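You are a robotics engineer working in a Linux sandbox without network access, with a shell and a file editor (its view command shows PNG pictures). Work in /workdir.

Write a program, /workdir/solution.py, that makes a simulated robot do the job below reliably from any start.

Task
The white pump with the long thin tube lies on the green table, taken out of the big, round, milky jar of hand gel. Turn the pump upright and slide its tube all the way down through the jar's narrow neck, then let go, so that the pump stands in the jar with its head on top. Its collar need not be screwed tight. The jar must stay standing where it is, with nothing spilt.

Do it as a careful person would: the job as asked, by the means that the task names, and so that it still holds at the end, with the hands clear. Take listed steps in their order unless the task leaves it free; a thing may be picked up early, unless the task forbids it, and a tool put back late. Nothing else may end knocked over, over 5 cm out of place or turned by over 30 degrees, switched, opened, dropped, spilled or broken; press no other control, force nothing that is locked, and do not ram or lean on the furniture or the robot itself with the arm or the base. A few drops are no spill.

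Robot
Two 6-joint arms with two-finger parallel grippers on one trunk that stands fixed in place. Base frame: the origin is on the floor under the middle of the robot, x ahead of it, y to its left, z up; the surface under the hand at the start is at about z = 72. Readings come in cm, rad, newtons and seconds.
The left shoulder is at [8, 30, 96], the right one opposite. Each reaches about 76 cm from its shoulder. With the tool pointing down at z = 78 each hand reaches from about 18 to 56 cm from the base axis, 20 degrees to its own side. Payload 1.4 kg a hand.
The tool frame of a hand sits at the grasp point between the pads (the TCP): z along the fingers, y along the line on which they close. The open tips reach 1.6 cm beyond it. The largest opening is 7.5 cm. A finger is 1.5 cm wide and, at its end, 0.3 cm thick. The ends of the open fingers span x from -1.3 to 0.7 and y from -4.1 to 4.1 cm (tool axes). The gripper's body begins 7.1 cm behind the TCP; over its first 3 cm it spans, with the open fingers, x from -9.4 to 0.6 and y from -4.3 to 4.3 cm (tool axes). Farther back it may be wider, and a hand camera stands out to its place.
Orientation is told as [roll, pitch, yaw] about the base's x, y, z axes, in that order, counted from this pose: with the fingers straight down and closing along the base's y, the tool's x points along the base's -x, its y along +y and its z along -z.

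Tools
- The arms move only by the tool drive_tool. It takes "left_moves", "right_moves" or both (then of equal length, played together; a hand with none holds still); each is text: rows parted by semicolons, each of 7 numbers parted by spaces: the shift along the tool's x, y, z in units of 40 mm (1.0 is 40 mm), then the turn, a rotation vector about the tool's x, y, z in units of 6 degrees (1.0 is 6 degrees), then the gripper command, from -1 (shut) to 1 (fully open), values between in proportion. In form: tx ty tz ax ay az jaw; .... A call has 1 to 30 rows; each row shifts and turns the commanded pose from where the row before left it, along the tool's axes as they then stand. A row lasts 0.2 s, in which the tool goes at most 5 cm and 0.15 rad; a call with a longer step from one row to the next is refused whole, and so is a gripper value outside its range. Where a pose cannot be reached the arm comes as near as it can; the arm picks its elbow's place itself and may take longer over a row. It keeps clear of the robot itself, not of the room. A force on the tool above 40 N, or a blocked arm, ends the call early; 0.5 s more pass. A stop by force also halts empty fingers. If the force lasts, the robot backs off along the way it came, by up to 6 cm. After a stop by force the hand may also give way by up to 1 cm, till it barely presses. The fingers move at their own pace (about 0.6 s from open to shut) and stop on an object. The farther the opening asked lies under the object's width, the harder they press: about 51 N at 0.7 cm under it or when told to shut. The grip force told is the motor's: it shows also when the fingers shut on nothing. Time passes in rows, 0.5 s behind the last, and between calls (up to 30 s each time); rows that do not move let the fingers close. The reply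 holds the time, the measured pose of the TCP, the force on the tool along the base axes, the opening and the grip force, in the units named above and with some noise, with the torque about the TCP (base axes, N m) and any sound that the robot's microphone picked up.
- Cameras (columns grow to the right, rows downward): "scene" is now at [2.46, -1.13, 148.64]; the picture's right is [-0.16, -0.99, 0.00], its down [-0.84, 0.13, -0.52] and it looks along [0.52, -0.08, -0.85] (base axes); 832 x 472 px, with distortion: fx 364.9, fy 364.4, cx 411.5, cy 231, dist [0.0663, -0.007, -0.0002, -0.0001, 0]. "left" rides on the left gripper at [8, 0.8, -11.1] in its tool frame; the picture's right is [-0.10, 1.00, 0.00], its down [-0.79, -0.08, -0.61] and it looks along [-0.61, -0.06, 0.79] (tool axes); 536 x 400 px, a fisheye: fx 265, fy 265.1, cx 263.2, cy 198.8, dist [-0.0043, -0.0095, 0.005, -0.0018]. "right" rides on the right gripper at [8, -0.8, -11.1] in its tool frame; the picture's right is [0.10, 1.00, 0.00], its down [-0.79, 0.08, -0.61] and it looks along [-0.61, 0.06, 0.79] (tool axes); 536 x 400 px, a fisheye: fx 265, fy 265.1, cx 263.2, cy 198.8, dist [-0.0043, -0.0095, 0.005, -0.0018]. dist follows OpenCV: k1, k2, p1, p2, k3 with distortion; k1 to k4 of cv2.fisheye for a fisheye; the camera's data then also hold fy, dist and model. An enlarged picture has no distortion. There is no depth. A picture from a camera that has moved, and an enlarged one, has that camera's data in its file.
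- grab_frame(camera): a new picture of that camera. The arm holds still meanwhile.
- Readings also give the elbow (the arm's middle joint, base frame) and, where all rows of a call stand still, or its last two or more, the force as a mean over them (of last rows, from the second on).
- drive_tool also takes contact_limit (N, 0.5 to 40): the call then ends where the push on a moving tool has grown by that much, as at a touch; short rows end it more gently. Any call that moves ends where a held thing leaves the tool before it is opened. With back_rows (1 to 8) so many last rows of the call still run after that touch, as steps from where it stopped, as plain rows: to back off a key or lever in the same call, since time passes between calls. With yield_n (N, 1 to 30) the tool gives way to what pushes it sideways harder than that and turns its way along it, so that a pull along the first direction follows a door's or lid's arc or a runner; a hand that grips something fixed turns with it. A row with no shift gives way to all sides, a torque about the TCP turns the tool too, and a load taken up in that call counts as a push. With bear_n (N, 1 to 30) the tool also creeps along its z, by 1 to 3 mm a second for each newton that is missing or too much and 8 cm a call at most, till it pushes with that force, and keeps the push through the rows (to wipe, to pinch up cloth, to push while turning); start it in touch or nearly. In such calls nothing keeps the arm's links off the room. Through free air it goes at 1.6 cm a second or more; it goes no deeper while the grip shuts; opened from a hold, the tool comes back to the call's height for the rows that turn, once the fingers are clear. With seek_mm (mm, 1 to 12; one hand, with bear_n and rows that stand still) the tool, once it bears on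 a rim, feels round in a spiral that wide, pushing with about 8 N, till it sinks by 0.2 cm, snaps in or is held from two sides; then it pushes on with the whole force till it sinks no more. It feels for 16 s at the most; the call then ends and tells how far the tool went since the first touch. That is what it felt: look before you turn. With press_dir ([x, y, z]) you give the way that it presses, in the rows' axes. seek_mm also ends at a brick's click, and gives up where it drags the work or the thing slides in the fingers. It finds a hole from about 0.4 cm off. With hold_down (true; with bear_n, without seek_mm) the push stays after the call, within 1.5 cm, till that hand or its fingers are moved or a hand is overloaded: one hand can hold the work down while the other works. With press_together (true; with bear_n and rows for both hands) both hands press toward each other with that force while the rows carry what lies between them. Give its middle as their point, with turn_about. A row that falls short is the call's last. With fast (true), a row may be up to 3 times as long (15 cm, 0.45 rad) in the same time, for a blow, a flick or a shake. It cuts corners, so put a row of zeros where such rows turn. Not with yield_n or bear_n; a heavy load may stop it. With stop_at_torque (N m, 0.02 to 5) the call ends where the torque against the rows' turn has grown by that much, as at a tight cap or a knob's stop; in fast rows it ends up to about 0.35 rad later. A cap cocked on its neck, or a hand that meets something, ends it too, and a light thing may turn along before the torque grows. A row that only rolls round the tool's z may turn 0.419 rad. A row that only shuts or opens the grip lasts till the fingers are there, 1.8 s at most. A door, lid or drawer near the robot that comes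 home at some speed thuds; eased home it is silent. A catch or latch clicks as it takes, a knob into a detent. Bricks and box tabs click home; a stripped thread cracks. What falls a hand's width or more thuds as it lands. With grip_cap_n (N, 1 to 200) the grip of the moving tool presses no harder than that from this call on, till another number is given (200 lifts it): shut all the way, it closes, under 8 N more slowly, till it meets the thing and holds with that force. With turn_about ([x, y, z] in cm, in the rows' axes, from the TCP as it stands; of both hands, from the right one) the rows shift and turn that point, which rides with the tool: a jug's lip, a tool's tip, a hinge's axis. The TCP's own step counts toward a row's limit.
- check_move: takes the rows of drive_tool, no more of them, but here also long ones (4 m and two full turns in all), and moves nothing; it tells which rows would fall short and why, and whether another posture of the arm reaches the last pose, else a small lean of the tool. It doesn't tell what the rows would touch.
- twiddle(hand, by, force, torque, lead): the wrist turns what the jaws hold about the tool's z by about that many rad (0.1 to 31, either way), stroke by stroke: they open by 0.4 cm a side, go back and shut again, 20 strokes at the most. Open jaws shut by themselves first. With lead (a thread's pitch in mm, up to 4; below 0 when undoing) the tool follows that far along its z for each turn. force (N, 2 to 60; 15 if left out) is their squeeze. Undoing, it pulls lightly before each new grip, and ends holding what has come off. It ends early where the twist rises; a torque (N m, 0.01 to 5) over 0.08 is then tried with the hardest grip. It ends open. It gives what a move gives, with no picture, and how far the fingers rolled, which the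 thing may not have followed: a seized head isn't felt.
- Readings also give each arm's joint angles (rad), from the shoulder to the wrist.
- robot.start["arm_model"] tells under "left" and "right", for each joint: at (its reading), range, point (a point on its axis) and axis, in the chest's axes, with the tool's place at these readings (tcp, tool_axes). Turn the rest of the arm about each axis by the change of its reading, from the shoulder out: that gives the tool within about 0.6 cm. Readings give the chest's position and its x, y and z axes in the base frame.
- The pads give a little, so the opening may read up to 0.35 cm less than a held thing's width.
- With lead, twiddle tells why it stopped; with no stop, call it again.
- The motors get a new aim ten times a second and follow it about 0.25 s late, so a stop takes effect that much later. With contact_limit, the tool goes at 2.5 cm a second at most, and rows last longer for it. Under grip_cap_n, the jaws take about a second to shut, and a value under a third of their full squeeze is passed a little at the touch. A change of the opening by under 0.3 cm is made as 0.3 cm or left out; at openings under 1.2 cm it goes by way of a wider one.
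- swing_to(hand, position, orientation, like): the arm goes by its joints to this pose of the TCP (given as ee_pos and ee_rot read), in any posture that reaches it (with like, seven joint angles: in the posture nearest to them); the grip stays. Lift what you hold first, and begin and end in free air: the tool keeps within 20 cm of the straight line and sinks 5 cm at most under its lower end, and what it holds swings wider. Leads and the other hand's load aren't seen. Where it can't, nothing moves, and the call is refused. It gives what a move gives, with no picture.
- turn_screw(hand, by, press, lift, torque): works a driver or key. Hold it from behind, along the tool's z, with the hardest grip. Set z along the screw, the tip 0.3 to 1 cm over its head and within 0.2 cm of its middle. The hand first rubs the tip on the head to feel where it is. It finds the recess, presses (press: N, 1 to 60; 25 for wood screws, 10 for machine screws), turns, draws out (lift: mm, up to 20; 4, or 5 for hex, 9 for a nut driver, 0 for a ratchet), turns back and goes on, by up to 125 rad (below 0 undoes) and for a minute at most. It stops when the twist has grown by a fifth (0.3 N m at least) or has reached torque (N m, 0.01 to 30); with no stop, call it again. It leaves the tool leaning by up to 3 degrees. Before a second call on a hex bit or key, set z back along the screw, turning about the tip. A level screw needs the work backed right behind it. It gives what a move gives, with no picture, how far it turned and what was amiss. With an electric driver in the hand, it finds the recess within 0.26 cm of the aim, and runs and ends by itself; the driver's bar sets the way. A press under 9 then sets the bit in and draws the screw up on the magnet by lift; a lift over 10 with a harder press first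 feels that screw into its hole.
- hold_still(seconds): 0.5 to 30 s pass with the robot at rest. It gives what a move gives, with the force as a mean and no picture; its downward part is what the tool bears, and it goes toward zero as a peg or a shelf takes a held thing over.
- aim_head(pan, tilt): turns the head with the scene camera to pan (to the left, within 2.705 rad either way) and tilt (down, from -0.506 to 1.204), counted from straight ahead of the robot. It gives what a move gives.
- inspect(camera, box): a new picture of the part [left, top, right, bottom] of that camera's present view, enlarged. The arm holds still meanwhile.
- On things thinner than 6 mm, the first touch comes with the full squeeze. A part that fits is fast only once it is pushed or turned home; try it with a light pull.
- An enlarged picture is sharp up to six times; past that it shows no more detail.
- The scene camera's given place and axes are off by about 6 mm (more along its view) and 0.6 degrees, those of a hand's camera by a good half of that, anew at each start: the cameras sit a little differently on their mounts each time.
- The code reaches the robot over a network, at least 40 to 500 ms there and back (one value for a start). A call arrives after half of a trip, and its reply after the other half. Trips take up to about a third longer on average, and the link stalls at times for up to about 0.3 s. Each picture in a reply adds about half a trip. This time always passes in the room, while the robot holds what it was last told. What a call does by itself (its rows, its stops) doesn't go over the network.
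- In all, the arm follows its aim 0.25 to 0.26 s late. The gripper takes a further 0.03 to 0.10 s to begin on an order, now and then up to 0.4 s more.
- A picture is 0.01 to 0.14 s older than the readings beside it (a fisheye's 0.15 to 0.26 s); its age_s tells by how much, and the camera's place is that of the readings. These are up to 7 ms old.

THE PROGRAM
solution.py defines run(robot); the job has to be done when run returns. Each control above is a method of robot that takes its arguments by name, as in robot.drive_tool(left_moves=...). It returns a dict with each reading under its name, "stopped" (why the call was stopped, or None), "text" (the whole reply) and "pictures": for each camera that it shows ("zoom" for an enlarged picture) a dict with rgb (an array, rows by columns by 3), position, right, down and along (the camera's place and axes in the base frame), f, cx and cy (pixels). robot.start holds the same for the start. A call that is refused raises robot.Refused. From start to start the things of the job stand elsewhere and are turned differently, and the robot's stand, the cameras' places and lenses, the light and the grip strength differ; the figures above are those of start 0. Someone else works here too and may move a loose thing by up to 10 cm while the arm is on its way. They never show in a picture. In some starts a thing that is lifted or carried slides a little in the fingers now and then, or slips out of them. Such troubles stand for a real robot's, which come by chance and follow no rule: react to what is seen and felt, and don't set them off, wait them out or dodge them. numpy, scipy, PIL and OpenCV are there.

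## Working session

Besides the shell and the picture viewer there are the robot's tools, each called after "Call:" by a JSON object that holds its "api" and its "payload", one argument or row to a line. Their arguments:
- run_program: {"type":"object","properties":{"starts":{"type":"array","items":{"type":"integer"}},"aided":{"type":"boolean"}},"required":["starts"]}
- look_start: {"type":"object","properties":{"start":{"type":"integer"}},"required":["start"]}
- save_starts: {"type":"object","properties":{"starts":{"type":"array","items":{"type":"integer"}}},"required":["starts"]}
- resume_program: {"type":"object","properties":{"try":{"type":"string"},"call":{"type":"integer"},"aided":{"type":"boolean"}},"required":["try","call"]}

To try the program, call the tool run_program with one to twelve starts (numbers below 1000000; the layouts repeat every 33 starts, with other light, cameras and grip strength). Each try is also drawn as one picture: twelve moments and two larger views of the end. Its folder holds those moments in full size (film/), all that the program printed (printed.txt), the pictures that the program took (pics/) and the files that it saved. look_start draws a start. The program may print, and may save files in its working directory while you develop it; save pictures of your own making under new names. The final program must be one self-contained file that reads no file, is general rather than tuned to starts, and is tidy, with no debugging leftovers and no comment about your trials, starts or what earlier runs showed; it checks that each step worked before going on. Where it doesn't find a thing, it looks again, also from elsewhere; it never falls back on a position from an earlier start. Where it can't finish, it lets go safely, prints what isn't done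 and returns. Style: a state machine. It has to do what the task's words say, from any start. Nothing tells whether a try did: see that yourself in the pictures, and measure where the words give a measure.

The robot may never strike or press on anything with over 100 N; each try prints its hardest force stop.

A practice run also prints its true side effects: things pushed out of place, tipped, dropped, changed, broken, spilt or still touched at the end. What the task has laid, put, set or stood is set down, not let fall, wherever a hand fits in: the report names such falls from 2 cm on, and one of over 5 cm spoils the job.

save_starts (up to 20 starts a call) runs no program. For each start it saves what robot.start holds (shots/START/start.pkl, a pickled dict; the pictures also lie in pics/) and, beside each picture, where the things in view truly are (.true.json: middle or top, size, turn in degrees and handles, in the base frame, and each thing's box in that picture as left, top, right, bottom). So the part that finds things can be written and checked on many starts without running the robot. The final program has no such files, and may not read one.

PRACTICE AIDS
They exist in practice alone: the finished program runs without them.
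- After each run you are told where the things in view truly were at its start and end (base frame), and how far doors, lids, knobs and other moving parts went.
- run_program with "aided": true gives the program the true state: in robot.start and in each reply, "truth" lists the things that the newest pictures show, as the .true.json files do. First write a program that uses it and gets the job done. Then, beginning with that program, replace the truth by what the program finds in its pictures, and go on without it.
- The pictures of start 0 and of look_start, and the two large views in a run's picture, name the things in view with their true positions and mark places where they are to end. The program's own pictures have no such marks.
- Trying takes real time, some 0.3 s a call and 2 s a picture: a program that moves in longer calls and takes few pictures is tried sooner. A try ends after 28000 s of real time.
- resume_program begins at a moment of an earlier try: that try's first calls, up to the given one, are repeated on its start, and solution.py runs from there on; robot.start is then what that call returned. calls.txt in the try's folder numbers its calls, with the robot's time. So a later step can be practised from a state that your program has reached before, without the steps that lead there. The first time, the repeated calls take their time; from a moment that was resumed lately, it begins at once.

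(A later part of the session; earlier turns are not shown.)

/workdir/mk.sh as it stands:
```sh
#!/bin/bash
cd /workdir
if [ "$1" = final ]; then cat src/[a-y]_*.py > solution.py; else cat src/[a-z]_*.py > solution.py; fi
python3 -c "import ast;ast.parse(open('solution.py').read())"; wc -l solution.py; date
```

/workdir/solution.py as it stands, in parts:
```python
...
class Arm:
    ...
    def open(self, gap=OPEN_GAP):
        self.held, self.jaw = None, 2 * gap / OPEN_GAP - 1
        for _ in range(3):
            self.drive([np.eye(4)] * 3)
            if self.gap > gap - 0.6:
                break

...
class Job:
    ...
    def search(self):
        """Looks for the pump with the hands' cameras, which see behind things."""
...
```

Call:
{"api": "run_program", "payload": {
  "starts": [20,7,9,13,22,30],
  "aided": true
}}

```text
start 20: the program ran to its end; ended at 177 s after 127 calls; force stops 0; side effects: none; picture: runs/028_start20/film.png
truly, at the start (base frame, cm): pump collar middle [59.9, 11.7, 75.9], turned 76.0 degrees; hand gel pump jar middle [71.3, -11.3, 81.8], turned -31.0 degrees; measuring jug middle [40.3, -33.2, 79.2], turned -105.0 degrees; sixth empty oval bottle press disc middle [42.4, -52.3, 88.2], turned to 0.0 degrees (shut 0.0, open 22.0); white cap middle [42.4, -52.3, 86.8], turned 65.0 degrees; spray bottle middle [28.3, -11.3, 85.5], turned 135.0 degrees; empty oval bottle middle [42.4, -52.3, 79.7], turned 65.0 degrees; funnel middle [20.5, -43.1, 76.4], turned 165.0 degrees; fourth empty oval bottle press disc middle [48.4, -58.3, 88.2], turned to 0.0 degrees (shut 0.0, open 22.0); white cap middle [48.4, -58.3, 86.8], turned 51.0 degrees; empty oval bottle middle [35.4, -59.4, 79.7], turned 58.0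 degrees; empty oval bottle middle [48.4, -58.3, 79.7], turned 51.0 degrees; kitchen scale middle [66.5, -43.8, 72.9], turned 45.0 degrees; hand gel spout middle [69.2, 22.2, 72.8], turned to -0.0 degrees (shut -180.0, open 180.0); empty oval bottle middle [41.4, -65.4, 79.7], turned 44.0 degrees; hand gel pump middle [71.3, 18.1, 73.7], slid to -0.0 (shut 0.0, open 2.5)
truly, at the end (base frame, cm): pump collar middle [71.1, -11.4, 82.9], turned 112.0 degrees; hand gel pump jar middle [71.1, -11.4, 81.8], turned -35.0 degrees; sixth empty oval bottle press disc middle [42.4, -52.3, 88.2], turned to 0.0 degrees (shut 0.0, open 22.0); white cap middle [42.4, -52.3, 86.8], turned 65.0 degrees; fifth empty oval bottle press disc middle [35.4, -59.4, 88.2], turned to -0.0 degrees (shut 0.0, open 22.0); fourth empty oval bottle press disc middle [48.4, -58.3, 88.2], turned to 0.0 degrees (shut 0.0, open 22.0); white cap middle [35.4, -59.4, 86.8], turned 58.0 degrees; white cap middle [48.4, -58.3, 86.8], turned 51.0 degrees; third empty oval bottle press disc middle [41.4, -65.4, 88.2], turned to 0.0 degrees (shut 0.0, open 22.0); white cap middle [41.4, -65.4, 86.8], turned 44.0 degrees; measuring jug middle [40.3, -33.2, 79.2], turned -105.0 degrees; empty oval bottle middle [42.4, -52.3, 79.7], turned 65.0 degrees; second empty oval bottle press disc middle [54.4, -64.3, 88.2], turned to -0.0 degrees (shut 0.0, open 22.0); white cap middle [54.4, -64.3, 86.8], turned 37.0 degrees
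truly, parts that move: sixth empty oval bottle press disc turns from 0 (shut) to 22 (open) degrees: 0 at the start, 0 to 0 on the way, 0 at the end; fourth empty oval bottle press disc turns from 0 (shut) to 22 (open) degrees: 0 at the start, 0 to 0 on the way, 0 at the end; hand gel spout turns from -180 (shut) to 180 (open) degrees: -0 at the start, -0 to 0.1 on the way, 0.1 at the end; hand gel pump slides from 0 (shut) to 25 (open) mm: -0 at the start, -0 to -0 on the way, -0 at the end; second empty oval bottle press disc turns from 0 (shut) to 22 (open) degrees: -0 at the start, -0 to -0 on the way, -0 at the end; fifth empty oval bottle press disc turns from 0 (shut) to 22 (open) degrees: -0 at the start, -0 to -0 on the way, -0 at the end; third empty oval bottle press disc turns from 0 (shut) to 22 (open) degrees: 0 at the start, 0 to 0 on the way, 0 at the end; first empty oval bottle press disc turns from 0 (shut) to 22 (open) degrees: -0 at the start, -0 to -0 on the way, -0 at the end
FAULT pickR
Done: the pump stands in the jar.
survey pick lay_down survey pick hand_back offer take hover aim lower seat release check

start 7: the program ran to its end; ended at 145 s after 109 calls; force stops 0; side effects: gel jar/cap on the floor; picture: runs/028_start7/film.png
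truly, at the start (base frame, cm): pump collar middle [60.4, 11.7, 75.9], turned 78.0 degrees; hand gel pump jar middle [66.3, -10.0, 81.8], turned -177.0 degrees; measuring jug middle [40.3, -33.2, 79.2], turned -105.0 degrees; sixth empty oval bottle press disc middle [42.4, -52.3, 88.2], turned to 0.0 degrees (shut 0.0, open 22.0); white cap middle [42.4, -52.3, 86.8], turned 65.0 degrees; spray bottle middle [28.3, -11.3, 85.5], turned 135.0 degrees; empty oval bottle middle [42.4, -52.3, 79.7], turned 65.0 degrees; funnel middle [20.5, -43.1, 76.4], turned 165.0 degrees; fourth empty oval bottle press disc middle [48.4, -58.3, 88.2], turned to 0.0 degrees (shut 0.0, open 22.0); white cap middle [48.4, -58.3, 86.8], turned 51.0 degrees; empty oval bottle middle [35.4, -59.4, 79.7], turned 58.0 degrees; empty oval bottle middle [48.4, -58.3, 79.7], turned 51.0 degrees; kitchen scale middle [66.5, -43.8, 72.9], turned 45.0 degrees; hand gel spout middle [69.4, 22.4, 72.8], turned to -0.0 degrees (shut -180.0, open 180.0); white cap middle [41.4, -65.4, 86.8], turned 44.0 degrees; empty oval bottle middle [41.4, -65.4, 79.7], turned 44.0 degrees
truly, at the end (base frame, cm): pump collar middle [41.3, 42.2, 3.9], turned -105.0 degrees; hand gel pump jar middle [66.3, -10.0, 81.8], turned -177.0 degrees; sixth empty oval bottle press disc middle [42.4, -52.3, 88.2], turned to 0.0 degrees (shut 0.0, open 22.0); white cap middle [42.4, -52.3, 86.8], turned 65.0 degrees; fifth empty oval bottle press disc middle [35.4, -59.4, 88.2], turned to -0.0 degrees (shut 0.0, open 22.0); fourth empty oval bottle press disc middle [48.4, -58.3, 88.2], turned to 0.0 degrees (shut 0.0, open 22.0); spray bottle trigger middle [30.9, -13.9, 94.5], turned to -0.0 degrees (shut 0.0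, open 20.0); white cap middle [35.4, -59.4, 86.8], turned 58.0 degrees; white cap middle [48.4, -58.3, 86.8], turned 51.0 degrees; third empty oval bottle press disc middle [41.4, -65.4, 88.2], turned to 0.0 degrees (shut 0.0, open 22.0); white cap middle [41.4, -65.4, 86.8], turned 44.0 degrees; measuring jug middle [40.3, -33.2, 79.2], turned -105.0 degrees; empty oval bottle middle [42.4, -52.3, 79.7], turned 65.0 degrees; second empty oval bottle press disc middle [54.4, -64.3, 88.2], turned to -0.0 degrees (shut 0.0, open 22.0); white cap middle [54.4, -64.3, 86.8], turned 37.0 degrees; empty oval bottle middle [35.4, -59.4, 79.7], turned 58.0 degrees
truly, parts that move: sixth empty oval bottle press disc turns from 0 (shut) to 22 (open) degrees: 0 at the start, 0 to 0 on the way, 0 at the end; fourth empty oval bottle press disc turns from 0 (shut) to 22 (open) degrees: 0 at the start, 0 to 0 on the way, 0 at the end; hand gel spout turns from -180 (shut) to 180 (open) degrees: -0 at the start, -0 to -0 on the way, -0 at the end; second empty oval bottle press disc turns from 0 (shut) to 22 (open) degrees: -0 at the start, -0 to -0 on the way, -0 at the end; fifth empty oval bottle press disc turns from 0 (shut) to 22 (open) degrees: -0 at the start, -0 to -0 on the way, -0 at the end; third empty oval bottle press disc turns from 0 (shut) to 22 (open) degrees: 0 at the start, 0 to 0 on the way, 0 at the end; first empty oval bottle press disc turns from 0 (shut) to 22 (open) degrees: -0 at the start, -0 to -0 on the way, -0 at the end; hand gel pump slides from 0 (shut) to 25 (open) mm: -0 at the start, -0 to -0 on the way, -0 at the end
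FAULT slipR
Trouble in the step 'hover': the pump slipped out of the right hand
Not done: the pump is not known to stand in the jar, as the pump was not found.
survey pick offer take hover recover survey search

start 9: the program ran to its end; ended at 166 s after 114 calls; force stops 0; side effects: none; picture: runs/028_start9/film.png
truly, at the start (base frame, cm): pump collar middle [60.5, 11.6, 75.9], turned 78.0 degrees; hand gel pump jar middle [62.1, -2.0, 81.8], turned 145.0 degrees; measuring jug middle [40.3, -33.2, 79.2], turned -105.0 degrees; sixth empty oval bottle press disc middle [42.4, -52.3, 88.2], turned to 0.0 degrees (shut 0.0, open 22.0); white cap middle [42.4, -52.3, 86.8], turned 65.0 degrees; spray bottle middle [28.3, -11.3, 85.5], turned 135.0 degrees; empty oval bottle middle [42.4, -52.3, 79.7], turned 65.0 degrees; funnel middle [20.5, -43.1, 76.4], turned 165.0 degrees; fourth empty oval bottle press disc middle [48.4, -58.3, 88.2], turned to 0.0 degrees (shut 0.0, open 22.0); white cap middle [48.4, -58.3, 86.8], turned 51.0 degrees; empty oval bottle middle [48.4, -58.3, 79.7], turned 51.0 degrees; empty oval bottle middle [35.4, -59.4, 79.7], turned 58.0 degrees; kitchen scale middle [66.5, -43.8, 72.9], turned 45.0 degrees; hand gel spout middle [69.4, 22.3, 72.8], turned to -0.0 degrees (shut -180.0, open 180.0); white cap middle [41.4, -65.4, 86.8], turned 44.0 degrees; empty oval bottle middle [41.4, -65.4, 79.7], turned 44.0 degrees
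truly, at the end (base frame, cm): pump collar middle [61.9, -2.0, 82.9], turned 114.0 degrees; hand gel pump jar middle [61.9, -2.0, 81.8], turned 146.0 degrees; sixth empty oval bottle press disc middle [42.4, -52.3, 88.2], turned to 0.0 degrees (shut 0.0, open 22.0); white cap middle [42.4, -52.3, 86.8], turned 65.0 degrees; fifth empty oval bottle press disc middle [35.4, -59.4, 88.2], turned to -0.0 degrees (shut 0.0, open 22.0); fourth empty oval bottle press disc middle [48.4, -58.3, 88.2], turned to 0.0 degrees (shut 0.0, open 22.0); white cap middle [35.4, -59.4, 86.8], turned 58.0 degrees; white cap middle [48.4, -58.3, 86.8], turned 51.0 degrees; third empty oval bottle press disc middle [41.4, -65.4, 88.2], turned to 0.0 degrees (shut 0.0, open 22.0); white cap middle [41.4, -65.4, 86.8], turned 44.0 degrees; measuring jug middle [40.3, -33.2, 79.2], turned -105.0 degrees; empty oval bottle middle [42.4, -52.3, 79.7], turned 65.0 degrees; second empty oval bottle press disc middle [54.4, -64.3, 88.2], turned to -0.0 degrees (shut 0.0, open 22.0); white cap middle [54.4, -64.3, 86.8], turned 37.0 degrees; empty oval bottle middle [35.4, -59.4, 79.7], turned 58.0 degrees; empty oval bottle middle [48.4, -58.3, 79.7], turned 51.0 degrees
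truly, parts that move: sixth empty oval bottle press disc turns from 0 (shut) to 22 (open) degrees: 0 at the start, 0 to 0 on the way, 0 at the end; fourth empty oval bottle press disc turns from 0 (shut) to 22 (open) degrees: 0 at the start, 0 to 0 on the way, 0 at the end; hand gel spout turns from -180 (shut) to 180 (open) degrees: -0 at the start, -0 to 0.1 on the way, 0.1 at the end; second empty oval bottle press disc turns from 0 (shut) to 22 (open) degrees: -0 at the start, -0 to -0 on the way, -0 at the end; fifth empty oval bottle press disc turns from 0 (shut) to 22 (open) degrees: -0 at the start, -0 to -0 on the way, -0 at the end; third empty oval bottle press disc turns from 0 (shut) to 22 (open) degrees: 0 at the start, 0 to 0 on the way, 0 at the end; hand gel pump slides from 0 (shut) to 25 (open) mm: -0 at the start, -0 to -0 on the way, -0 at the end; spray bottle trigger turns from 0 (shut) to 20 (open) degrees: -0 at the start, -0 to -0 on the way, -0 at the end
FAULT slipL
Trouble in the step 'offer': the pump slipped out of the left hand
Done: the pump stands in the jar.
survey pick offer take offer recover survey pick offer take hover aim lower seat release check

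start 13: the program ran to its end; ended at 142 s after 109 calls; force stops 0; side effects: none; picture: runs/028_start13/film.png
truly, at the start (base frame, cm): pump collar middle [60.0, 11.9, 75.9], turned 76.0 degrees; hand gel pump jar middle [53.0, -13.5, 81.8], turned -99.0 degrees; measuring jug middle [40.3, -33.2, 79.2], turned -105.0 degrees; sixth empty oval bottle press disc middle [42.4, -52.3, 88.2], turned to 0.0 degrees (shut 0.0, open 22.0); white cap middle [42.4, -52.3, 86.8], turned 65.0 degrees; spray bottle middle [28.3, -11.3, 85.5], turned 135.0 degrees; empty oval bottle middle [42.4, -52.3, 79.7], turned 65.0 degrees; funnel middle [20.5, -43.1, 76.4], turned 165.0 degrees; fourth empty oval bottle press disc middle [48.4, -58.3, 88.2], turned to 0.0 degrees (shut 0.0, open 22.0); white cap middle [48.4, -58.3, 86.8], turned 51.0 degrees; empty oval bottle middle [48.4, -58.3, 79.7], turned 51.0 degrees; empty oval bottle middle [35.4, -59.4, 79.7], turned 58.0 degrees; kitchen scale middle [66.5, -43.8, 72.9], turned 45.0 degrees; hand gel spout middle [69.3, 22.2, 72.8], turned to -0.0 degrees (shut -180.0, open 180.0); empty oval bottle middle [41.4, -65.4, 79.7], turned 44.0 degrees; hand gel pump middle [71.4, 18.1, 73.7], slid to -0.0 (shut 0.0, open 2.5)
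truly, at the end (base frame, cm): pump collar middle [52.6, -13.6, 82.9], turned 103.0 degrees; hand gel pump jar middle [52.6, -13.6, 81.8], turned -100.0 degrees; sixth empty oval bottle press disc middle [42.4, -52.3, 88.2], turned to 0.0 degrees (shut 0.0, open 22.0); white cap middle [42.4, -52.3, 86.8], turned 65.0 degrees; fifth empty oval bottle press disc middle [35.4, -59.4, 88.2], turned to -0.0 degrees (shut 0.0, open 22.0); fourth empty oval bottle press disc middle [48.4, -58.3, 88.2], turned to 0.0 degrees (shut 0.0, open 22.0); white cap middle [35.4, -59.4, 86.8], turned 58.0 degrees; hand gel pump middle [52.6, -13.6, 96.2], slid to -0.0 (shut 0.0, open 2.5); white cap middle [48.4, -58.3, 86.8], turned 51.0 degrees; third empty oval bottle press disc middle [41.4, -65.4, 88.2], turned to 0.0 degrees (shut 0.0, open 22.0); hand gel spout middle [57.1, -12.5, 96.4], turned to -0.0 degrees (shut -180.0, open 180.0); white cap middle [41.4, -65.4, 86.8], turned 44.0 degrees; measuring jug middle [40.3, -33.2, 79.2], turned -105.0 degrees; empty oval bottle middle [42.4, -52.3, 79.7], turned 65.0 degrees; second empty oval bottle press disc middle [54.4, -64.3, 88.2], turned to -0.0 degrees (shut 0.0, open 22.0); white cap middle [54.4, -64.3, 86.8], turned 37.0 degrees
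truly, parts that move: sixth empty oval bottle press disc turns from 0 (shut) to 22 (open) degrees: 0 at the start, 0 to 0 on the way, 0 at the end; fourth empty oval bottle press disc turns from 0 (shut) to 22 (open) degrees: 0 at the start, 0 to 0 on the way, 0 at the end; hand gel spout turns from -180 (shut) to 180 (open) degrees: -0 at the start, -0 to -0 on the way, -0 at the end; hand gel pump slides from 0 (shut) to 25 (open) mm: -0 at the start, -0 to -0 on the way, -0 at the end; second empty oval bottle press disc turns from 0 (shut) to 22 (open) degrees: -0 at the start, -0 to -0 on the way, -0 at the end; fifth empty oval bottle press disc turns from 0 (shut) to 22 (open) degrees: -0 at the start, -0 to -0 on the way, -0 at the end; third empty oval bottle press disc turns from 0 (shut) to 22 (open) degrees: 0 at the start, 0 to 0 on the way, 0 at the end; spray bottle trigger turns from 0 (shut) to 20 (open) degrees: -0 at the start, -0 to -0 on the way, -0 at the end
FAULT slipL0
Trouble in the step 'offer': the pump slipped out of the left hand
Done: the pump stands in the jar.
survey pick offer recover survey pick offer take hover aim lower seat release check

start 22: the program ran to its end; ended at 166 s after 129 calls; force stops 0; side effects: none; picture: runs/028_start22/film.png
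truly, at the start (base frame, cm): pump collar middle [59.9, 12.6, 75.9], turned 74.0 degrees; hand gel pump jar middle [42.6, -3.2, 81.8], turned -10.0 degrees; measuring jug middle [40.3, -33.2, 79.2], turned -105.0 degrees; sixth empty oval bottle press disc middle [42.4, -52.3, 88.2], turned to 0.0 degrees (shut 0.0, open 22.0); white cap middle [42.4, -52.3, 86.8], turned 65.0 degrees; spray bottle middle [28.3, -11.3, 85.5], turned 135.0 degrees; empty oval bottle middle [42.4, -52.3, 79.7], turned 65.0 degrees; funnel middle [20.5, -43.1, 76.4], turned 165.0 degrees; fourth empty oval bottle press disc middle [48.4, -58.3, 88.2], turned to 0.0 degrees (shut 0.0, open 22.0); white cap middle [48.4, -58.3, 86.8], turned 51.0 degrees; empty oval bottle middle [48.4, -58.3, 79.7], turned 51.0 degrees; empty oval bottle middle [35.4, -59.4, 79.7], turned 58.0 degrees; kitchen scale middle [66.5, -43.8, 72.9], turned 45.0 degrees; hand gel spout middle [69.6, 22.6, 72.8], turned to -0.0 degrees (shut -180.0, open 180.0); empty oval bottle middle [41.4, -65.4, 79.7], turned 44.0 degrees; hand gel pump middle [71.6, 18.5, 73.7], slid to -0.0 (shut 0.0, open 2.5)
truly, at the end (base frame, cm): pump collar middle [42.4, -3.4, 82.9], turned 103.0 degrees; hand gel pump jar middle [42.4, -3.4, 81.8], turned -10.0 degrees; sixth empty oval bottle press disc middle [42.4, -52.3, 88.2], turned to 0.0 degrees (shut 0.0, open 22.0); white cap middle [42.4, -52.3, 86.8], turned 65.0 degrees; fifth empty oval bottle press disc middle [35.4, -59.4, 88.2], turned to -0.0 degrees (shut 0.0, open 22.0); fourth empty oval bottle press disc middle [48.4, -58.3, 88.2], turned to 0.0 degrees (shut 0.0, open 22.0); spray bottle trigger middle [30.9, -13.9, 94.5], turned to -0.0 degrees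 (shut 0.0, open 20.0); white cap middle [35.4, -59.4, 86.8], turned 58.0 degrees; white cap middle [48.4, -58.3, 86.8], turned 51.0 degrees; third empty oval bottle press disc middle [41.4, -65.4, 88.2], turned to 0.0 degrees (shut 0.0, open 22.0); measuring jug middle [40.3, -33.2, 79.2], turned -105.0 degrees; white cap middle [41.4, -65.4, 86.8], turned 44.0 degrees; empty oval bottle middle [42.4, -52.3, 79.7], turned 65.0 degrees; second empty oval bottle press disc middle [54.4, -64.3, 88.2], turned to -0.0 degrees (shut 0.0, open 22.0); white cap middle [54.4, -64.3, 86.8], turned 37.0 degrees; hand gel pump middle [42.4, -3.4, 96.2], slid to -0.0 (shut 0.0, open 2.5)
truly, parts that move: sixth empty oval bottle press disc turns from 0 (shut) to 22 (open) degrees: 0 at the start, 0 to 0 on the way, 0 at the end; fourth empty oval bottle press disc turns from 0 (shut) to 22 (open) degrees: 0 at the start, 0 to 0 on the way, 0 at the end; hand gel spout turns from -180 (shut) to 180 (open) degrees: -0 at the start, -0 to -0 on the way, -0 at the end; hand gel pump slides from 0 (shut) to 25 (open) mm: -0 at the start, -0 to -0 on the way, -0 at the end; second empty oval bottle press disc turns from 0 (shut) to 22 (open) degrees: -0 at the start, -0 to -0 on the way, -0 at the end; fifth empty oval bottle press disc turns from 0 (shut) to 22 (open) degrees: -0 at the start, -0 to -0 on the way, -0 at the end; third empty oval bottle press disc turns from 0 (shut) to 22 (open) degrees: 0 at the start, 0 to 0 on the way, 0 at the end; spray bottle trigger turns from 0 (shut) to 20 (open) degrees: -0 at the start, -0 to -0 on the way, -0 at the end
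FAULT slipR
Trouble in the step 'hover': the pump slipped out of the right hand
Done: the pump stands in the jar.
survey pick offer take hover recover survey pick offer take hover aim lower seat release check

start 30: the program ran to its end; ended at 83 s after 41 calls; force stops 0; side effects: none; picture: runs/028_start30/film.png
truly, at the start (base frame, cm): pump collar middle [63.2, 8.8, 75.9], turned 73.0 degrees; hand gel pump jar middle [69.9, -19.9, 81.8], turned -132.0 degrees; measuring jug middle [43.8, -36.8, 79.2], turned -105.0 degrees; spray bottle trigger middle [34.4, -17.4, 94.5], turned to -0.0 degrees (shut 0.0, open 20.0); spray bottle middle [31.8, -14.8, 85.5], turned 135.0 degrees; sixth empty oval bottle press disc middle [46.0, -55.9, 88.2], turned to 0.0 degrees (shut 0.0, open 22.0); funnel middle [24.0, -46.7, 76.4], turned 165.0 degrees; white cap middle [46.0, -55.9, 86.8], turned 65.0 degrees; empty oval bottle middle [46.0, -55.9, 79.7], turned 65.0 degrees; fourth empty oval bottle press disc middle [52.0, -61.9, 88.2], turned to 0.0 degrees (shut 0.0, open 22.0); white cap middle [52.0, -61.9, 86.8], turned 51.0 degrees; empty oval bottle middle [38.9, -62.9, 79.7], turned 58.0 degrees; empty oval bottle middle [52.0, -61.9, 79.7], turned 51.0 degrees; kitchen scale middle [70.0, -47.4, 72.9], turned 45.0 degrees; hand gel spout middle [73.1, 18.7, 72.8], turned to -0.0 degrees (shut -180.0, open 180.0); empty oval bottle middle [44.9, -68.9, 79.7], turned 44.0 degrees
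truly, at the end (base frame, cm): pump collar middle [59.1, 4.8, 86.6], turned -85.0 degrees; hand gel pump jar middle [69.9, -19.9, 81.8], turned -132.0 degrees; sixth empty oval bottle press disc middle [46.0, -55.9, 88.2], turned to 0.0 degrees (shut 0.0, open 22.0); white cap middle [46.0, -55.9, 86.8], turned 65.0 degrees; fifth empty oval bottle press disc middle [38.9, -62.9, 88.2], turned to -0.0 degrees (shut 0.0, open 22.0); white cap middle [38.9, -62.9, 86.8], turned 58.0 degrees; fourth empty oval bottle press disc middle [52.0, -61.9, 88.2], turned to 0.0 degrees (shut 0.0, open 22.0); white cap middle [52.0, -61.9, 86.8], turned 51.0 degrees; measuring jug middle [43.8, -36.8, 79.2], turned -105.0 degrees; third empty oval bottle press disc middle [44.9, -68.9, 88.2], turned to 0.0 degrees (shut 0.0, open 22.0); empty oval bottle middle [46.0, -55.9, 79.7], turned 65.0 degrees; white cap middle [44.9, -68.9, 86.8], turned 44.0 degrees
truly, parts that move: spray bottle trigger turns from 0 (shut) to 20 (open) degrees: -0 at the start, -0 to -0 on the way, -0 at the end; sixth empty oval bottle press disc turns from 0 (shut) to 22 (open) degrees: 0 at the start, 0 to 0 on the way, 0 at the end; fourth empty oval bottle press disc turns from 0 (shut) to 22 (open) degrees: 0 at the start, 0 to 0 on the way, 0 at the end; hand gel spout turns from -180 (shut) to 180 (open) degrees: -0 at the start, -0 to -0 on the way, -0 at the end; second empty oval bottle press disc turns from 0 (shut) to 22 (open) degrees: -0 at the start, -0 to -0 on the way, -0 at the end; fifth empty oval bottle press disc turns from 0 (shut) to 22 (open) degrees: -0 at the start, -0 to -0 on the way, -0 at the end; third empty oval bottle press disc turns from 0 (shut) to 22 (open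) degrees: 0 at the start, 0 to 0 on the way, 0 at the end; hand gel pump slides from 0 (shut) to 25 (open) mm: -0 at the start, -0 to -0 on the way, -0 at the end
FAULT slipL
Trouble in the step 'offer': the pump slipped out of the left hand
Not done: the pump is not known to stand in the jar, as no hand can get at the pump.
survey pick offer take offer recover survey pick
```

```bash
cd /workdir && sed -n '/STATE recover/,$p' runs/028_start30/dbg.txt | cut -c1-170 | head -30; ls runs/028_start30/pics | tail -12; python3 - <<'E'
import cv2,glob
f=sorted(glob.glob('/workdir/runs/028_start30/pics/*_scene.png'))[-1]; im=cv2.imread(f); cv2.imwrite('/workdir/w/out.png',cv2.resize(im[40:400,150:700],None,fx=1.6,fy=1.6,interpolation=cv2.INTER_CUBIC))
E
```

```text
STATE recover t 61.2 call 26 gaps 0.0 7.5
STATE survey t 64.7 call 28 gaps 7.48 7.5
  16 c33 see_jar J m=0.67 d=[ 0.14 -0.1  -0.19] 1.1deg 0.2s
  17 c34 see_lying_pump P m=0.48 d=[-1.74  0.19 -0.76] 2.5deg 0.3s
  18 c34 see_lying_pump P m=0.53 d=[-2.34  0.16 -0.29] 7.0deg 0.2s
  19 c35 see_lying_pump P m=0.22 d=[-3.41 -3.19 -0.18] 4.1deg 0.4s
  20 c35 see_lying_pump P m=0.21 d=[-2.44 -3.32 -0.17] 4.3deg 0.2s
  21 c36 see_lying_pump P m=0.20 d=[-0.44  2.9  -0.17] 3.4deg 0.4s
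  22 c36 see_lying_pump P m=0.23 d=[-0.92  3.25 -0.09] 2.0deg 0.3s
  23 c37 see_lying_pump P m=0.34 d=[-0.92 -0.23  0.07] 3.2deg 0.3s
  24 c37 see_lying_pump P m=0.31 d=[ 2.6   0.1  -0.05] 2.1deg 0.2s
  25 c38 see_lying_pump P m=0.20 d=[5.37 0.67 0.07] 12.0deg 0.4s
  26 c38 see_lying_pump P m=0.20 d=[ 4.11 -2.46 -0.  ] 5.9deg 0.2s
  27 c39 see_lying_pump P m=0.09 d=[-3.58 -2.18 -0.01] 6.1deg 0.5s
  28 c39 see_lying_pump P m=0.11 d=[-3.1  -4.25 -0.06] 7.6deg 0.3s
  jar [ 69.92 -18.96] true [ 69.9 -19.9  72. ] pump (array([61.89,  5.69, 74.06]), array([-0.97, -0.09,  0.23])) dip 0 az 39
STATE pick t 70.4 call 39 gaps 7.48 7.5
042_zoom.json
042_zoom.png
043_zoom.json
043_zoom.png
044_zoom.json
044_zoom.png
045_zoom.json
045_zoom.png
047_zoom.json
047_zoom.png
048_zoom.json
048_zoom.png
```

View /workdir/w/out.png

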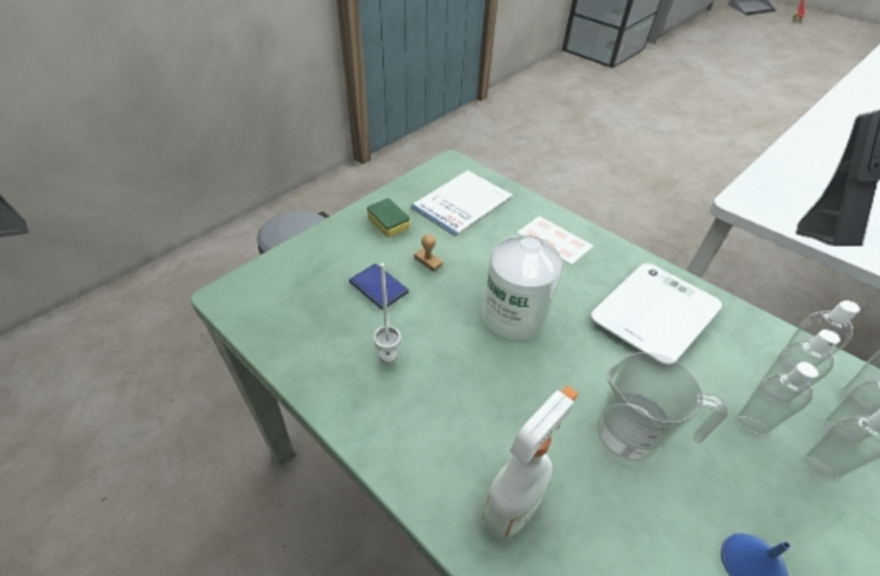

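```bash
cd /workdir && cat src/d_survey.py
```

```text
# ---------------------------------------------------------------- finding things on the table

AREA_LOW, AREA_HIGH = np.array([20.0, -60.0]), np.array([104.0, 56.0])
TALLEST, CLEAR_TALLEST = 28, 16


def plane_grid(cell, z):
    x, y = (np.arange(low, high, cell) for low, high in zip(AREA_LOW, AREA_HIGH))
    return np.stack(np.broadcast_arrays(x[:, None], y[None], z), -1)


def table_colour(view):
    """How much each pixel has the green of the table top, from 0 to 1."""
    uv = view.project(plane_grid(2.0, TABLE_Z))
    green, light = (view.sample(image, uv)[view.inside(uv)] for image in (view.green, view.light))
    if len(green) < 50:
        return np.zeros_like(view.green)
    top = green > 0.7 * np.percentile(green, 85)
    level = max(np.median(green[top]), 0.02)
    lit = view.light > 0.45 * np.median(light[top])
    return (np.clip((view.green / level - 0.35) / 0.4, 0, 1) * lit).astype(np.float32)


def table_top(view, colour):
    """Which cells of the 1 cm grid lie on the table."""
    green = view.sample(colour, view.project(plane_grid(1.0, TABLE_Z))) > 0.5
    labels, count = ndimage.label(ndimage.binary_opening(green, iterations=2))
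    top = np.zeros(green.shape, np.uint8)
    if count:
        sizes = np.bincount(labels.ravel())[1:]
        cells = np.argwhere(np.isin(labels, 1 + np.flatnonzero(sizes > 0.15 * sizes.max())))
        cv2.fillConvexPoly(top, cv2.convexHull(cells[:, ::-1].astype(np.int32)), 1)
    return top > 0


def peaks_of(score, width, count):
    cells = np.argwhere((score == ndimage.maximum_filter(score, width)) & (score > 0))
    return cells[np.argsort(-score[tuple(cells.T)])[:count]]


def find_jar(view):
    """The pose of the round column on the table that looks most like the jar, and its agreement."""
    colour = table_colour(view)
    feet = plane_grid(1.0, TABLE_Z)
    ahead = unit((feet - view.eye) * [1, 1, 0])
    beside = np.cross(UP, ahead)
    radius, low, high = GEL[0]
    maps = np.array([view.edge_map(direction, 3) for direction in range(16)])
    marks = [(side * beside, h, UP) for side in (-1, 1) for h in np.linspace(low + 1, high - 1, 7)]
    for a in np.arange(24) * np.pi / 12:
        outward, along = np.cos(a) * ahead + np.sin(a) * beside, np.cos(a) * beside - np.sin(a) * ahead
        marks += [(outward, h, along) for h in ((low, high) if np.cos(a) < -0.1 else (high,))]
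    score = np.zeros(feet.shape[:2])
    for outward, h, along in marks:
        point = feet + radius * outward + h * UP
        uv = view.project(point)
        run = view.project(point + 0.1 * along) - uv
        direction = np.round(np.arctan2(-run[..., 0], run[..., 1]) * 16 / np.pi).astype(int) % 16
        u, v = np.clip(np.round(uv), 0, [view.width - 1, view.height - 1]).astype(int).transpose(2, 0, 1)
        score += maps[direction, v, u] * view.inside(uv)
    pale = 1 - view.sample(cv2.blur(colour, (15, 15)), view.project(feet + high * UP))
    score *= pale * table_top(view, colour)
    found = [locate([view], GEL, pose(np.eye(3), foot), foot, (3, 3, 0.5, 0.008, 0.008, 0.001), 2.0, 0)
             for foot in feet[tuple(peaks_of(score, 5, 8).T)]]
    return max(found, key=lambda f: f[1], default=(None, 0.0))


def lying_pose(collar, azimuth, head_down):
    """The pump on the table: on its collar, and on its head or else on the tip of its tube."""
    rise = rad(-10.0 if head_down else 6.5)
    return axis_pose([collar[0], collar[1], TABLE_Z + 2.35], np.cos(rise) * heading(azimuth) + np.sin(rise) * UP)


def pump_candidates(view):
    """Likely places of the lying pump, best first, as (collar, azimuth): pale thin lines that end in a blob."""
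    cell, level = 0.25, TABLE_Z + 2.6
    colour = table_colour(view)
    grid = plane_grid(cell, level)
    uv = view.project(grid)
    near = cv2.resize(ndimage.binary_dilation(table_top(view, colour), iterations=4).astype(np.uint8), grid.shape[1::-1])
    pale = view.sample(np.log(view.rgb[..., 0] + view.rgb[..., 2] + 20), uv)
    blob = cv2.blur(view.sample(1 - colour, uv) * np.clip(1 + 2 * (pale - np.median(pale[near > 0])), 0, 1), (13, 13)) * near
    size = int(np.hypot(*pale.shape))
    found = []
    for degrees in np.arange(0, 180, 1.5):
        M = cv2.getRotationMatrix2D((pale.shape[1] / 2, pale.shape[0] / 2), degrees, 1)
        M[:, 2] += (size - np.array(pale.shape[::-1])) / 2
        lines = cv2.blur(cv2.warpAffine(pale, M, (size, size)), (7, 1))
        ridge = lines - np.maximum(np.roll(lines, 3, 0), np.roll(lines, -3, 0))
        ridge = cv2.blur(np.clip(ridge, -0.03, 0.15), (62, 1))
        blobs = cv2.warpAffine(blob, M, (size, size))
        back = cv2.invertAffineTransform(M)
        for sign in (-1, 1):
            score = np.roll(ridge, sign * 40, 1) * blobs
            for _ in range(3):
                _, best, _, (u, v) = cv2.minMaxLoc(score)
                score[max(v - 16, 0):v + 16, max(u - 24, 0):u + 24] = 0
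                found.append((best, AREA_LOW + cell * (back @ [u - 10 * sign, v, 1])[::-1], bearing(sign * back[::-1, 0])))
    kept = []
    for score, collar, azimuth in sorted(found, key=lambda f: -f[0]):
        if score > 0.015 and all(norm(collar - c) > 5 or abs(wrap(azimuth - a)) > 0.5 for c, a in kept):
            kept.append((collar, azimuth))
    return kept[:6]


def covered(view, balls):
    mask = np.zeros((view.height, view.width), np.uint8)
    for ball in balls:
        if (ball[:3] - view.eye) @ view.T[:3, 2] > 5:
            cv2.circle(mask, view.project(ball[:3]).astype(int).tolist(), int(ball[3] * view.pixels_per_cm(ball[:3])), 1, -1)
    return mask


def around(cells, distance):
    """The columns of the grid within distance of these cells."""
    return (cells.any() & (ndimage.distance_transform_edt(~cells) <= distance))[..., None]


class Room:
    """What the arms have to keep clear of: the table, the jar and the clutter.

    Clutter may stand on each 1 cm cell as high as the table is hidden above it. Tall things may overhang,
    and clear ones show only in part.
    """

    def __init__(self, view, known_balls):
        colour = table_colour(view)
        top = table_top(view, colour)
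        free = cv2.erode(np.maximum(colour, covered(view, known_balls)), np.ones((3, 3)))
        levels = np.arange(60)
        hidden = np.zeros(top.shape + levels.shape, bool)
        for h in range(TALLEST):
            uv = view.project(plane_grid(1.0, TABLE_Z + h + 1))
            hidden[..., h] = (view.sample(free, uv) < 0.5) & view.inside(uv)
        heights = np.logical_and.accumulate(hidden, 2).sum(2) * ndimage.binary_erosion(top, border_value=1)
        heights = ndimage.grey_opening(heights, size=(2, 2))
        solid = (levels < heights[..., None]) | (hidden & around(heights > 20, 5.5) & (levels > 18))
        glass = around(heights > 3, 3.0) & (levels < CLEAR_TALLEST)
        self.fields = [ndimage.distance_transform_edt(~cells) if cells.any() else np.full(cells.shape, 50.0)
                       for cells in (solid, solid | glass)]
        self.edge_distance = ndimage.distance_transform_edt(np.pad(top, 1))[1:-1, 1:-1]

    def from_clutter(self, balls, with_glass=False):
        field = self.fields[with_glass]
        cells = balls[:, :3] - np.r_[AREA_LOW, TABLE_Z]
        beyond = norm(cells - np.clip(cells, 0, np.array(field.shape) - 1), axis=1)
        return (np.hypot(ndimage.map_coordinates(field, cells.T, order=1, mode="nearest"), beyond) - balls[:, 3]).min()

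    def from_edge(self, points):
        """How far in from the table's edge these points lie."""
        return ndimage.map_coordinates(self.edge_distance, (points[:, :2] - AREA_LOW).T, order=1).min()

    @staticmethod
    def from_table(balls):
        return (balls[:, 2] - TABLE_Z - balls[:, 3]).min()

    @staticmethod
    def from_jar(balls, jar):
        r, h = norm(balls[:, :2] - jar[:2, 3], axis=1), balls[:, 2] - TABLE_Z
        body = np.hypot(np.maximum(r - JAR_RADIUS, 0), np.maximum(h - 16.5, 0))
        neck = np.hypot(np.maximum(r - 3.0, 0), np.maximum(h - NECK_TOP, 0))
        return (np.minimum(body, neck) - balls[:, 3]).min()

    def clearance(self, balls, jar):
        return min(self.from_clutter(balls), self.from_table(balls), self.from_jar(balls, jar))
```

```bash
cd /workdir && ./mk.sh final && cp solution.py w/final_029.py && python3 - <<'E'
import ast,re,collections
s=open('/workdir/solution.py').read(); t=ast.parse(s)
defs=[n.name for n in ast.walk(t) if isinstance(n,(ast.FunctionDef,ast.ClassDef))]
consts=[x.id for n in t.body if isinstance(n,ast.Assign) for tt in n.targets for x in ast.walk(tt) if isinstance(x,ast.Name)]
attrs=set(re.findall(r'self\.(\w+)',s))
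print('unused:',[d for d in set(defs+consts)|attrs if len(re.findall(r'\b'+d+r'\b',s))<2])
print('long:',[(i+1,len(l)) for i,l in enumerate(s.split('\n')) if len(l)>125])
print([l.strip() for l in s.split('\n') if re.search(r'\b(open\(.*[\'"]|pickle|truth|debug|trial run|start \d|TODO)',l)])
print([l.strip() for l in s.split('\n') if '#' in l])
E
python3 -m pyflakes solution.py 2>&1 | head
```

```text
1599 solution.py
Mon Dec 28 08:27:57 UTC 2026
unused: []
long: [(346, 126)]
[]
['# ---------------------------------------------------------------- geometry (cm, rad)', '# ---------------------------------------------------------------- shapes of the things and of the arms', "# Cylinders (radius, from, to) along the pump's axis, counted from the collar's top toward the head.", "# The gel in the jar, counted from the jar's foot; the clear shoulder and neck above it hardly show.", '# ---------------------------------------------------------------- pictures and outline fitting', '# Shading changes how wide the thin tube looks, so its width is left free.', '# ---------------------------------------------------------------- finding things on the table', '# ---------------------------------------------------------------- choosing poses', '# ---------------------------------------------------------------- the robot', '# ---------------------------------------------------------------- the job', 'self.drift = np.zeros(3)  # how far the work at its neck has shifted the jar', 'self.pump = None  # its pose while no hand holds it', 'self.in_neck = False  # whether its tube is in or just over the neck', "self.seen = None  # its pose from the right hand's reading, such that it is true to the jar", 'self.fixes = {}  # for each camera the motion that makes it true to the jar', '# ---- moving',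 '# ---- seeing', '# ---- states']
python3.13: No module named pyflakes
```

Call:
{"api": "run_program", "payload": {
  "starts": [106,107,108,109,110,111,112,113,114,115,116,117]
}}

```text
start 106: the program ran to its end; ended at 105 s after 85 calls; force stops 0; side effects: none; picture: runs/029_start106/film.png
truly, at the start (base frame, cm): pump collar middle [59.9, 11.7, 75.9], turned 76.0 degrees; hand gel pump jar middle [66.3, -10.0, 81.8], turned -177.0 degrees; measuring jug middle [40.3, -33.2, 79.2], turned -105.0 degrees; sixth empty oval bottle press disc middle [42.4, -52.3, 88.2], turned to 0.0 degrees (shut 0.0, open 22.0); white cap middle [42.4, -52.3, 86.8], turned 65.0 degrees; spray bottle middle [28.3, -11.3, 85.5], turned 135.0 degrees; empty oval bottle middle [42.4, -52.3, 79.7], turned 65.0 degrees; funnel middle [20.5, -43.1, 76.4], turned 165.0 degrees; fourth empty oval bottle press disc middle [48.4, -58.3, 88.2], turned to 0.0 degrees (shut 0.0, open 22.0); white cap middle [48.4, -58.3, 86.8], turned 51.0 degrees; empty oval bottle middle [48.4, -58.3, 79.7], turned 51.0 degrees; empty oval bottle middle [35.4, -59.4, 79.7], turned 58.0 degrees; kitchen scale middle [66.5, -43.8, 72.9], turned 45.0 degrees; hand gel spout middle [69.2, 22.2, 72.8], turned to -0.0 degrees (shut -180.0, open 180.0); white cap middle [41.4, -65.4, 86.8], turned 44.0 degrees; empty oval bottle middle [41.4, -65.4, 79.7], turned 44.0 degrees
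truly, at the end (base frame, cm): pump collar middle [66.3, -10.1, 82.9], turned 150.0 degrees; hand gel pump jar middle [66.3, -10.1, 81.8], turned -177.0 degrees; sixth empty oval bottle press disc middle [42.4, -52.3, 88.2], turned to 0.0 degrees (shut 0.0, open 22.0); white cap middle [42.4, -52.3, 86.8], turned 65.0 degrees; fifth empty oval bottle press disc middle [35.4, -59.4, 88.2], turned to -0.0 degrees (shut 0.0, open 22.0); fourth empty oval bottle press disc middle [48.4, -58.3, 88.2], turned to 0.0 degrees (shut 0.0, open 22.0); white cap middle [35.4, -59.4, 86.8], turned 58.0 degrees; white cap middle [48.4, -58.3, 86.8], turned 51.0 degrees; third empty oval bottle press disc middle [41.4, -65.4, 88.2], turned to 0.0 degrees (shut 0.0, open 22.0); white cap middle [41.4, -65.4, 86.8], turned 44.0 degrees; measuring jug middle [40.3, -33.2, 79.2], turned -105.0 degrees; empty oval bottle middle [42.4, -52.3, 79.7], turned 65.0 degrees; second empty oval bottle press disc middle [54.4, -64.3, 88.2], turned to -0.0 degrees (shut 0.0, open 22.0); white cap middle [54.4, -64.3, 86.8], turned 37.0 degrees
truly, parts that move: sixth empty oval bottle press disc turns from 0 (shut) to 22 (open) degrees: 0 at the start, 0 to 0 on the way, 0 at the end; fourth empty oval bottle press disc turns from 0 (shut) to 22 (open) degrees: 0 at the start, 0 to 0 on the way, 0 at the end; hand gel spout turns from -180 (shut) to 180 (open) degrees: -0 at the start, -0 to -0 on the way, -0 at the end; second empty oval bottle press disc turns from 0 (shut) to 22 (open) degrees: -0 at the start, -0 to -0 on the way, -0 at the end; fifth empty oval bottle press disc turns from 0 (shut) to 22 (open) degrees: -0 at the start, -0 to -0 on the way, -0 at the end; third empty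 oval bottle press disc turns from 0 (shut) to 22 (open) degrees: 0 at the start, 0 to 0 on the way, 0 at the end; hand gel pump slides from 0 (shut) to 25 (open) mm: -0 at the start, -0 to -0 on the way, -0 at the end; kitchen scale tare button slides from 0 (shut) to 2 (open) mm: -0 at the start, -0 to -0 on the way, -0 at the end
Done: the pump stands in the jar.

start 107: the program ran to its end; ended at 109 s after 86 calls; force stops 0; side effects: none; picture: runs/029_start107/film.png
truly, at the start (base frame, cm): pump collar middle [67.0, 11.8, 75.9], turned 76.0 degrees; hand gel pump jar middle [56.1, -8.6, 81.8], turned -169.0 degrees; measuring jug middle [47.4, -33.2, 79.2], turned -105.0 degrees; spray bottle trigger middle [37.9, -13.9, 94.5], turned to -0.0 degrees (shut 0.0, open 20.0); spray bottle middle [35.4, -11.3, 85.5], turned 135.0 degrees; funnel middle [27.6, -43.1, 76.4], turned 165.0 degrees; sixth empty oval bottle press disc middle [49.5, -52.3, 88.2], turned to 0.0 degrees (shut 0.0, open 22.0); white cap middle [49.5, -52.3, 86.8], turned 65.0 degrees; empty oval bottle middle [49.5, -52.3, 79.7], turned 65.0 degrees; fifth empty oval bottle press disc middle [42.4, -59.4, 88.2], turned to -0.0 degrees (shut 0.0, open 22.0); white cap middle [42.4, -59.4, 86.8], turned 58.0 degrees; empty oval bottle middle [42.4, -59.4, 79.7], turned 58.0 degrees; fourth empty oval bottle press disc middle [55.5, -58.3, 88.2], turned to 0.0 degrees (shut 0.0, open 22.0); white cap middle [55.5, -58.3, 86.8], turned 51.0 degrees; empty oval bottle middle [55.5, -58.3, 79.7], turned 51.0 degrees; third empty oval bottle press disc middle [48.4, -65.4, 88.2], turned to 0.0 degrees (shut 0.0, open 22.0)
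truly, at the end (base frame, cm): pump collar middle [55.9, -8.7, 82.9], turned 148.0 degrees; hand gel pump jar middle [55.9, -8.7, 81.8], turned -168.0 degrees; sixth empty oval bottle press disc middle [49.5, -52.3, 88.2], turned to 0.0 degrees (shut 0.0, open 22.0); white cap middle [49.5, -52.3, 86.8], turned 65.0 degrees; spray bottle trigger middle [37.9, -13.9, 94.5], turned to -0.0 degrees (shut 0.0, open 20.0); fifth empty oval bottle press disc middle [42.4, -59.4, 88.2], turned to -0.0 degrees (shut 0.0, open 22.0); white cap middle [42.4, -59.4, 86.8], turned 58.0 degrees; fourth empty oval bottle press disc middle [55.5, -58.3, 88.2], turned to 0.0 degrees (shut 0.0, open 22.0); white cap middle [55.5, -58.3, 86.8], turned 51.0 degrees; third empty oval bottle press disc middle [48.4, -65.4, 88.2], turned to 0.0 degrees (shut 0.0, open 22.0); measuring jug middle [47.4, -33.2, 79.2], turned -105.0 degrees; white cap middle [48.4, -65.4, 86.8], turned 44.0 degrees; hand gel pump middle [55.9, -8.7, 96.2], slid to -0.0 (shut 0.0, open 2.5); empty oval bottle middle [49.5, -52.3, 79.7], turned 65.0 degrees; empty oval bottle middle [42.4, -59.4, 79.7], turned 58.0 degrees; second empty oval bottle press disc middle [61.5, -64.3, 88.2], turned to -0.0 degrees (shut 0.0, open 22.0)
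truly, parts that move: spray bottle trigger turns from 0 (shut) to 20 (open) degrees: -0 at the start, -0 to -0 on the way, -0 at the end; sixth empty oval bottle press disc turns from 0 (shut) to 22 (open) degrees: 0 at the start, 0 to 0 on the way, 0 at the end; fifth empty oval bottle press disc turns from 0 (shut) to 22 (open) degrees: -0 at the start, -0 to -0 on the way, -0 at the end; fourth empty oval bottle press disc turns from 0 (shut) to 22 (open) degrees: 0 at the start, 0 to 0 on the way, 0 at the end; third empty oval bottle press disc turns from 0 (shut) to 22 (open) degrees: 0 at the start, 0 to 0 on the way, 0 at the end; second empty oval bottle press disc turns from 0 (shut) to 22 (open) degrees: -0 at the start, -0 to -0 on the way, -0 at the end; hand gel spout turns from -180 (shut) to 180 (open) degrees: -0 at the start, -0 to -0 on the way, 0 at the end; hand gel pump slides from 0 (shut) to 25 (open) mm: -0 at the start, -0 to -0 on the way, -0 at the end
Done: the pump stands in the jar.

start 108: the program ran to its end; ended at 125 s after 84 calls; force stops 0; side effects: none; picture: runs/029_start108/film.png
truly, at the start (base frame, cm): pump collar middle [60.4, 11.7, 75.9], turned 77.0 degrees; hand gel pump jar middle [62.1, -2.0, 81.8], turned 145.0 degrees; measuring jug middle [40.3, -33.2, 79.2], turned -105.0 degrees; sixth empty oval bottle press disc middle [42.4, -52.3, 88.2], turned to 0.0 degrees (shut 0.0, open 22.0); white cap middle [42.4, -52.3, 86.8], turned 65.0 degrees; spray bottle middle [28.3, -11.3, 85.5], turned 135.0 degrees; empty oval bottle middle [42.4, -52.3, 79.7], turned 65.0 degrees; funnel middle [20.5, -43.1, 76.4], turned 165.0 degrees; fourth empty oval bottle press disc middle [48.4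, -58.3, 88.2], turned to 0.0 degrees (shut 0.0, open 22.0); white cap middle [48.4, -58.3, 86.8], turned 51.0 degrees; white cap middle [35.4, -59.4, 86.8], turned 58.0 degrees; empty oval bottle middle [48.4, -58.3, 79.7], turned 51.0 degrees; empty oval bottle middle [35.4, -59.4, 79.7], turned 58.0 degrees; kitchen scale middle [66.5, -43.8, 72.9], turned 45.0 degrees; hand gel spout middle [69.4, 22.3, 72.8], turned to -0.0 degrees (shut -180.0, open 180.0); white cap middle [41.4, -65.4, 86.8], turned 44.0 degrees
truly, at the end (base frame, cm): pump collar middle [61.9, -2.0, 82.9], turned 143.0 degrees; hand gel pump jar middle [61.9, -2.0, 81.8], turned 143.0 degrees; sixth empty oval bottle press disc middle [42.4, -52.3, 88.2], turned to 0.0 degrees (shut 0.0, open 22.0); white cap middle [42.4, -52.3, 86.8], turned 65.0 degrees; fifth empty oval bottle press disc middle [35.4, -59.4, 88.2], turned to -0.0 degrees (shut 0.0, open 22.0); fourth empty oval bottle press disc middle [48.4, -58.3, 88.2], turned to 0.0 degrees (shut 0.0, open 22.0); white cap middle [35.4, -59.4, 86.8], turned 58.0 degrees; white cap middle [48.4, -58.3, 86.8], turned 51.0 degrees; third empty oval bottle press disc middle [41.4, -65.4, 88.2], turned to 0.0 degrees (shut 0.0, open 22.0); white cap middle [41.4, -65.4, 86.8], turned 44.0 degrees; measuring jug middle [40.3, -33.2, 79.2], turned -105.0 degrees; empty oval bottle middle [42.4, -52.3, 79.7], turned 65.0 degrees; second empty oval bottle press disc middle [54.4, -64.3, 88.2], turned to -0.0 degrees (shut 0.0, open 22.0); white cap middle [54.4, -64.3, 86.8], turned 37.0 degrees; empty oval bottle middle [35.4, -59.4, 79.7], turned 58.0 degrees; empty oval bottle middle [48.4, -58.3, 79.7], turned 51.0 degrees
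truly, parts that move: sixth empty oval bottle press disc turns from 0 (shut) to 22 (open) degrees: 0 at the start, 0 to 0 on the way, 0 at the end; fourth empty oval bottle press disc turns from 0 (shut) to 22 (open) degrees: 0 at the start, 0 to 0 on the way, 0 at the end; hand gel spout turns from -180 (shut) to 180 (open) degrees: -0 at the start, -0 to 0.1 on the way, 0.1 at the end; second empty oval bottle press disc turns from 0 (shut) to 22 (open) degrees: -0 at the start, -0 to -0 on the way, -0 at the end; fifth empty oval bottle press disc turns from 0 (shut) to 22 (open) degrees: -0 at the start, -0 to -0 on the way, -0 at the end; third empty oval bottle press disc turns from 0 (shut) to 22 (open) degrees: 0 at the start, 0 to 0 on the way, 0 at the end; hand gel pump slides from 0 (shut) to 25 (open) mm: -0 at the start, -0 to -0 on the way, -0 at the end
Done: the pump stands in the jar.

start 109: the program ran to its end; ended at 118 s after 92 calls; force stops 0; side effects: none; picture: runs/029_start109/film.png
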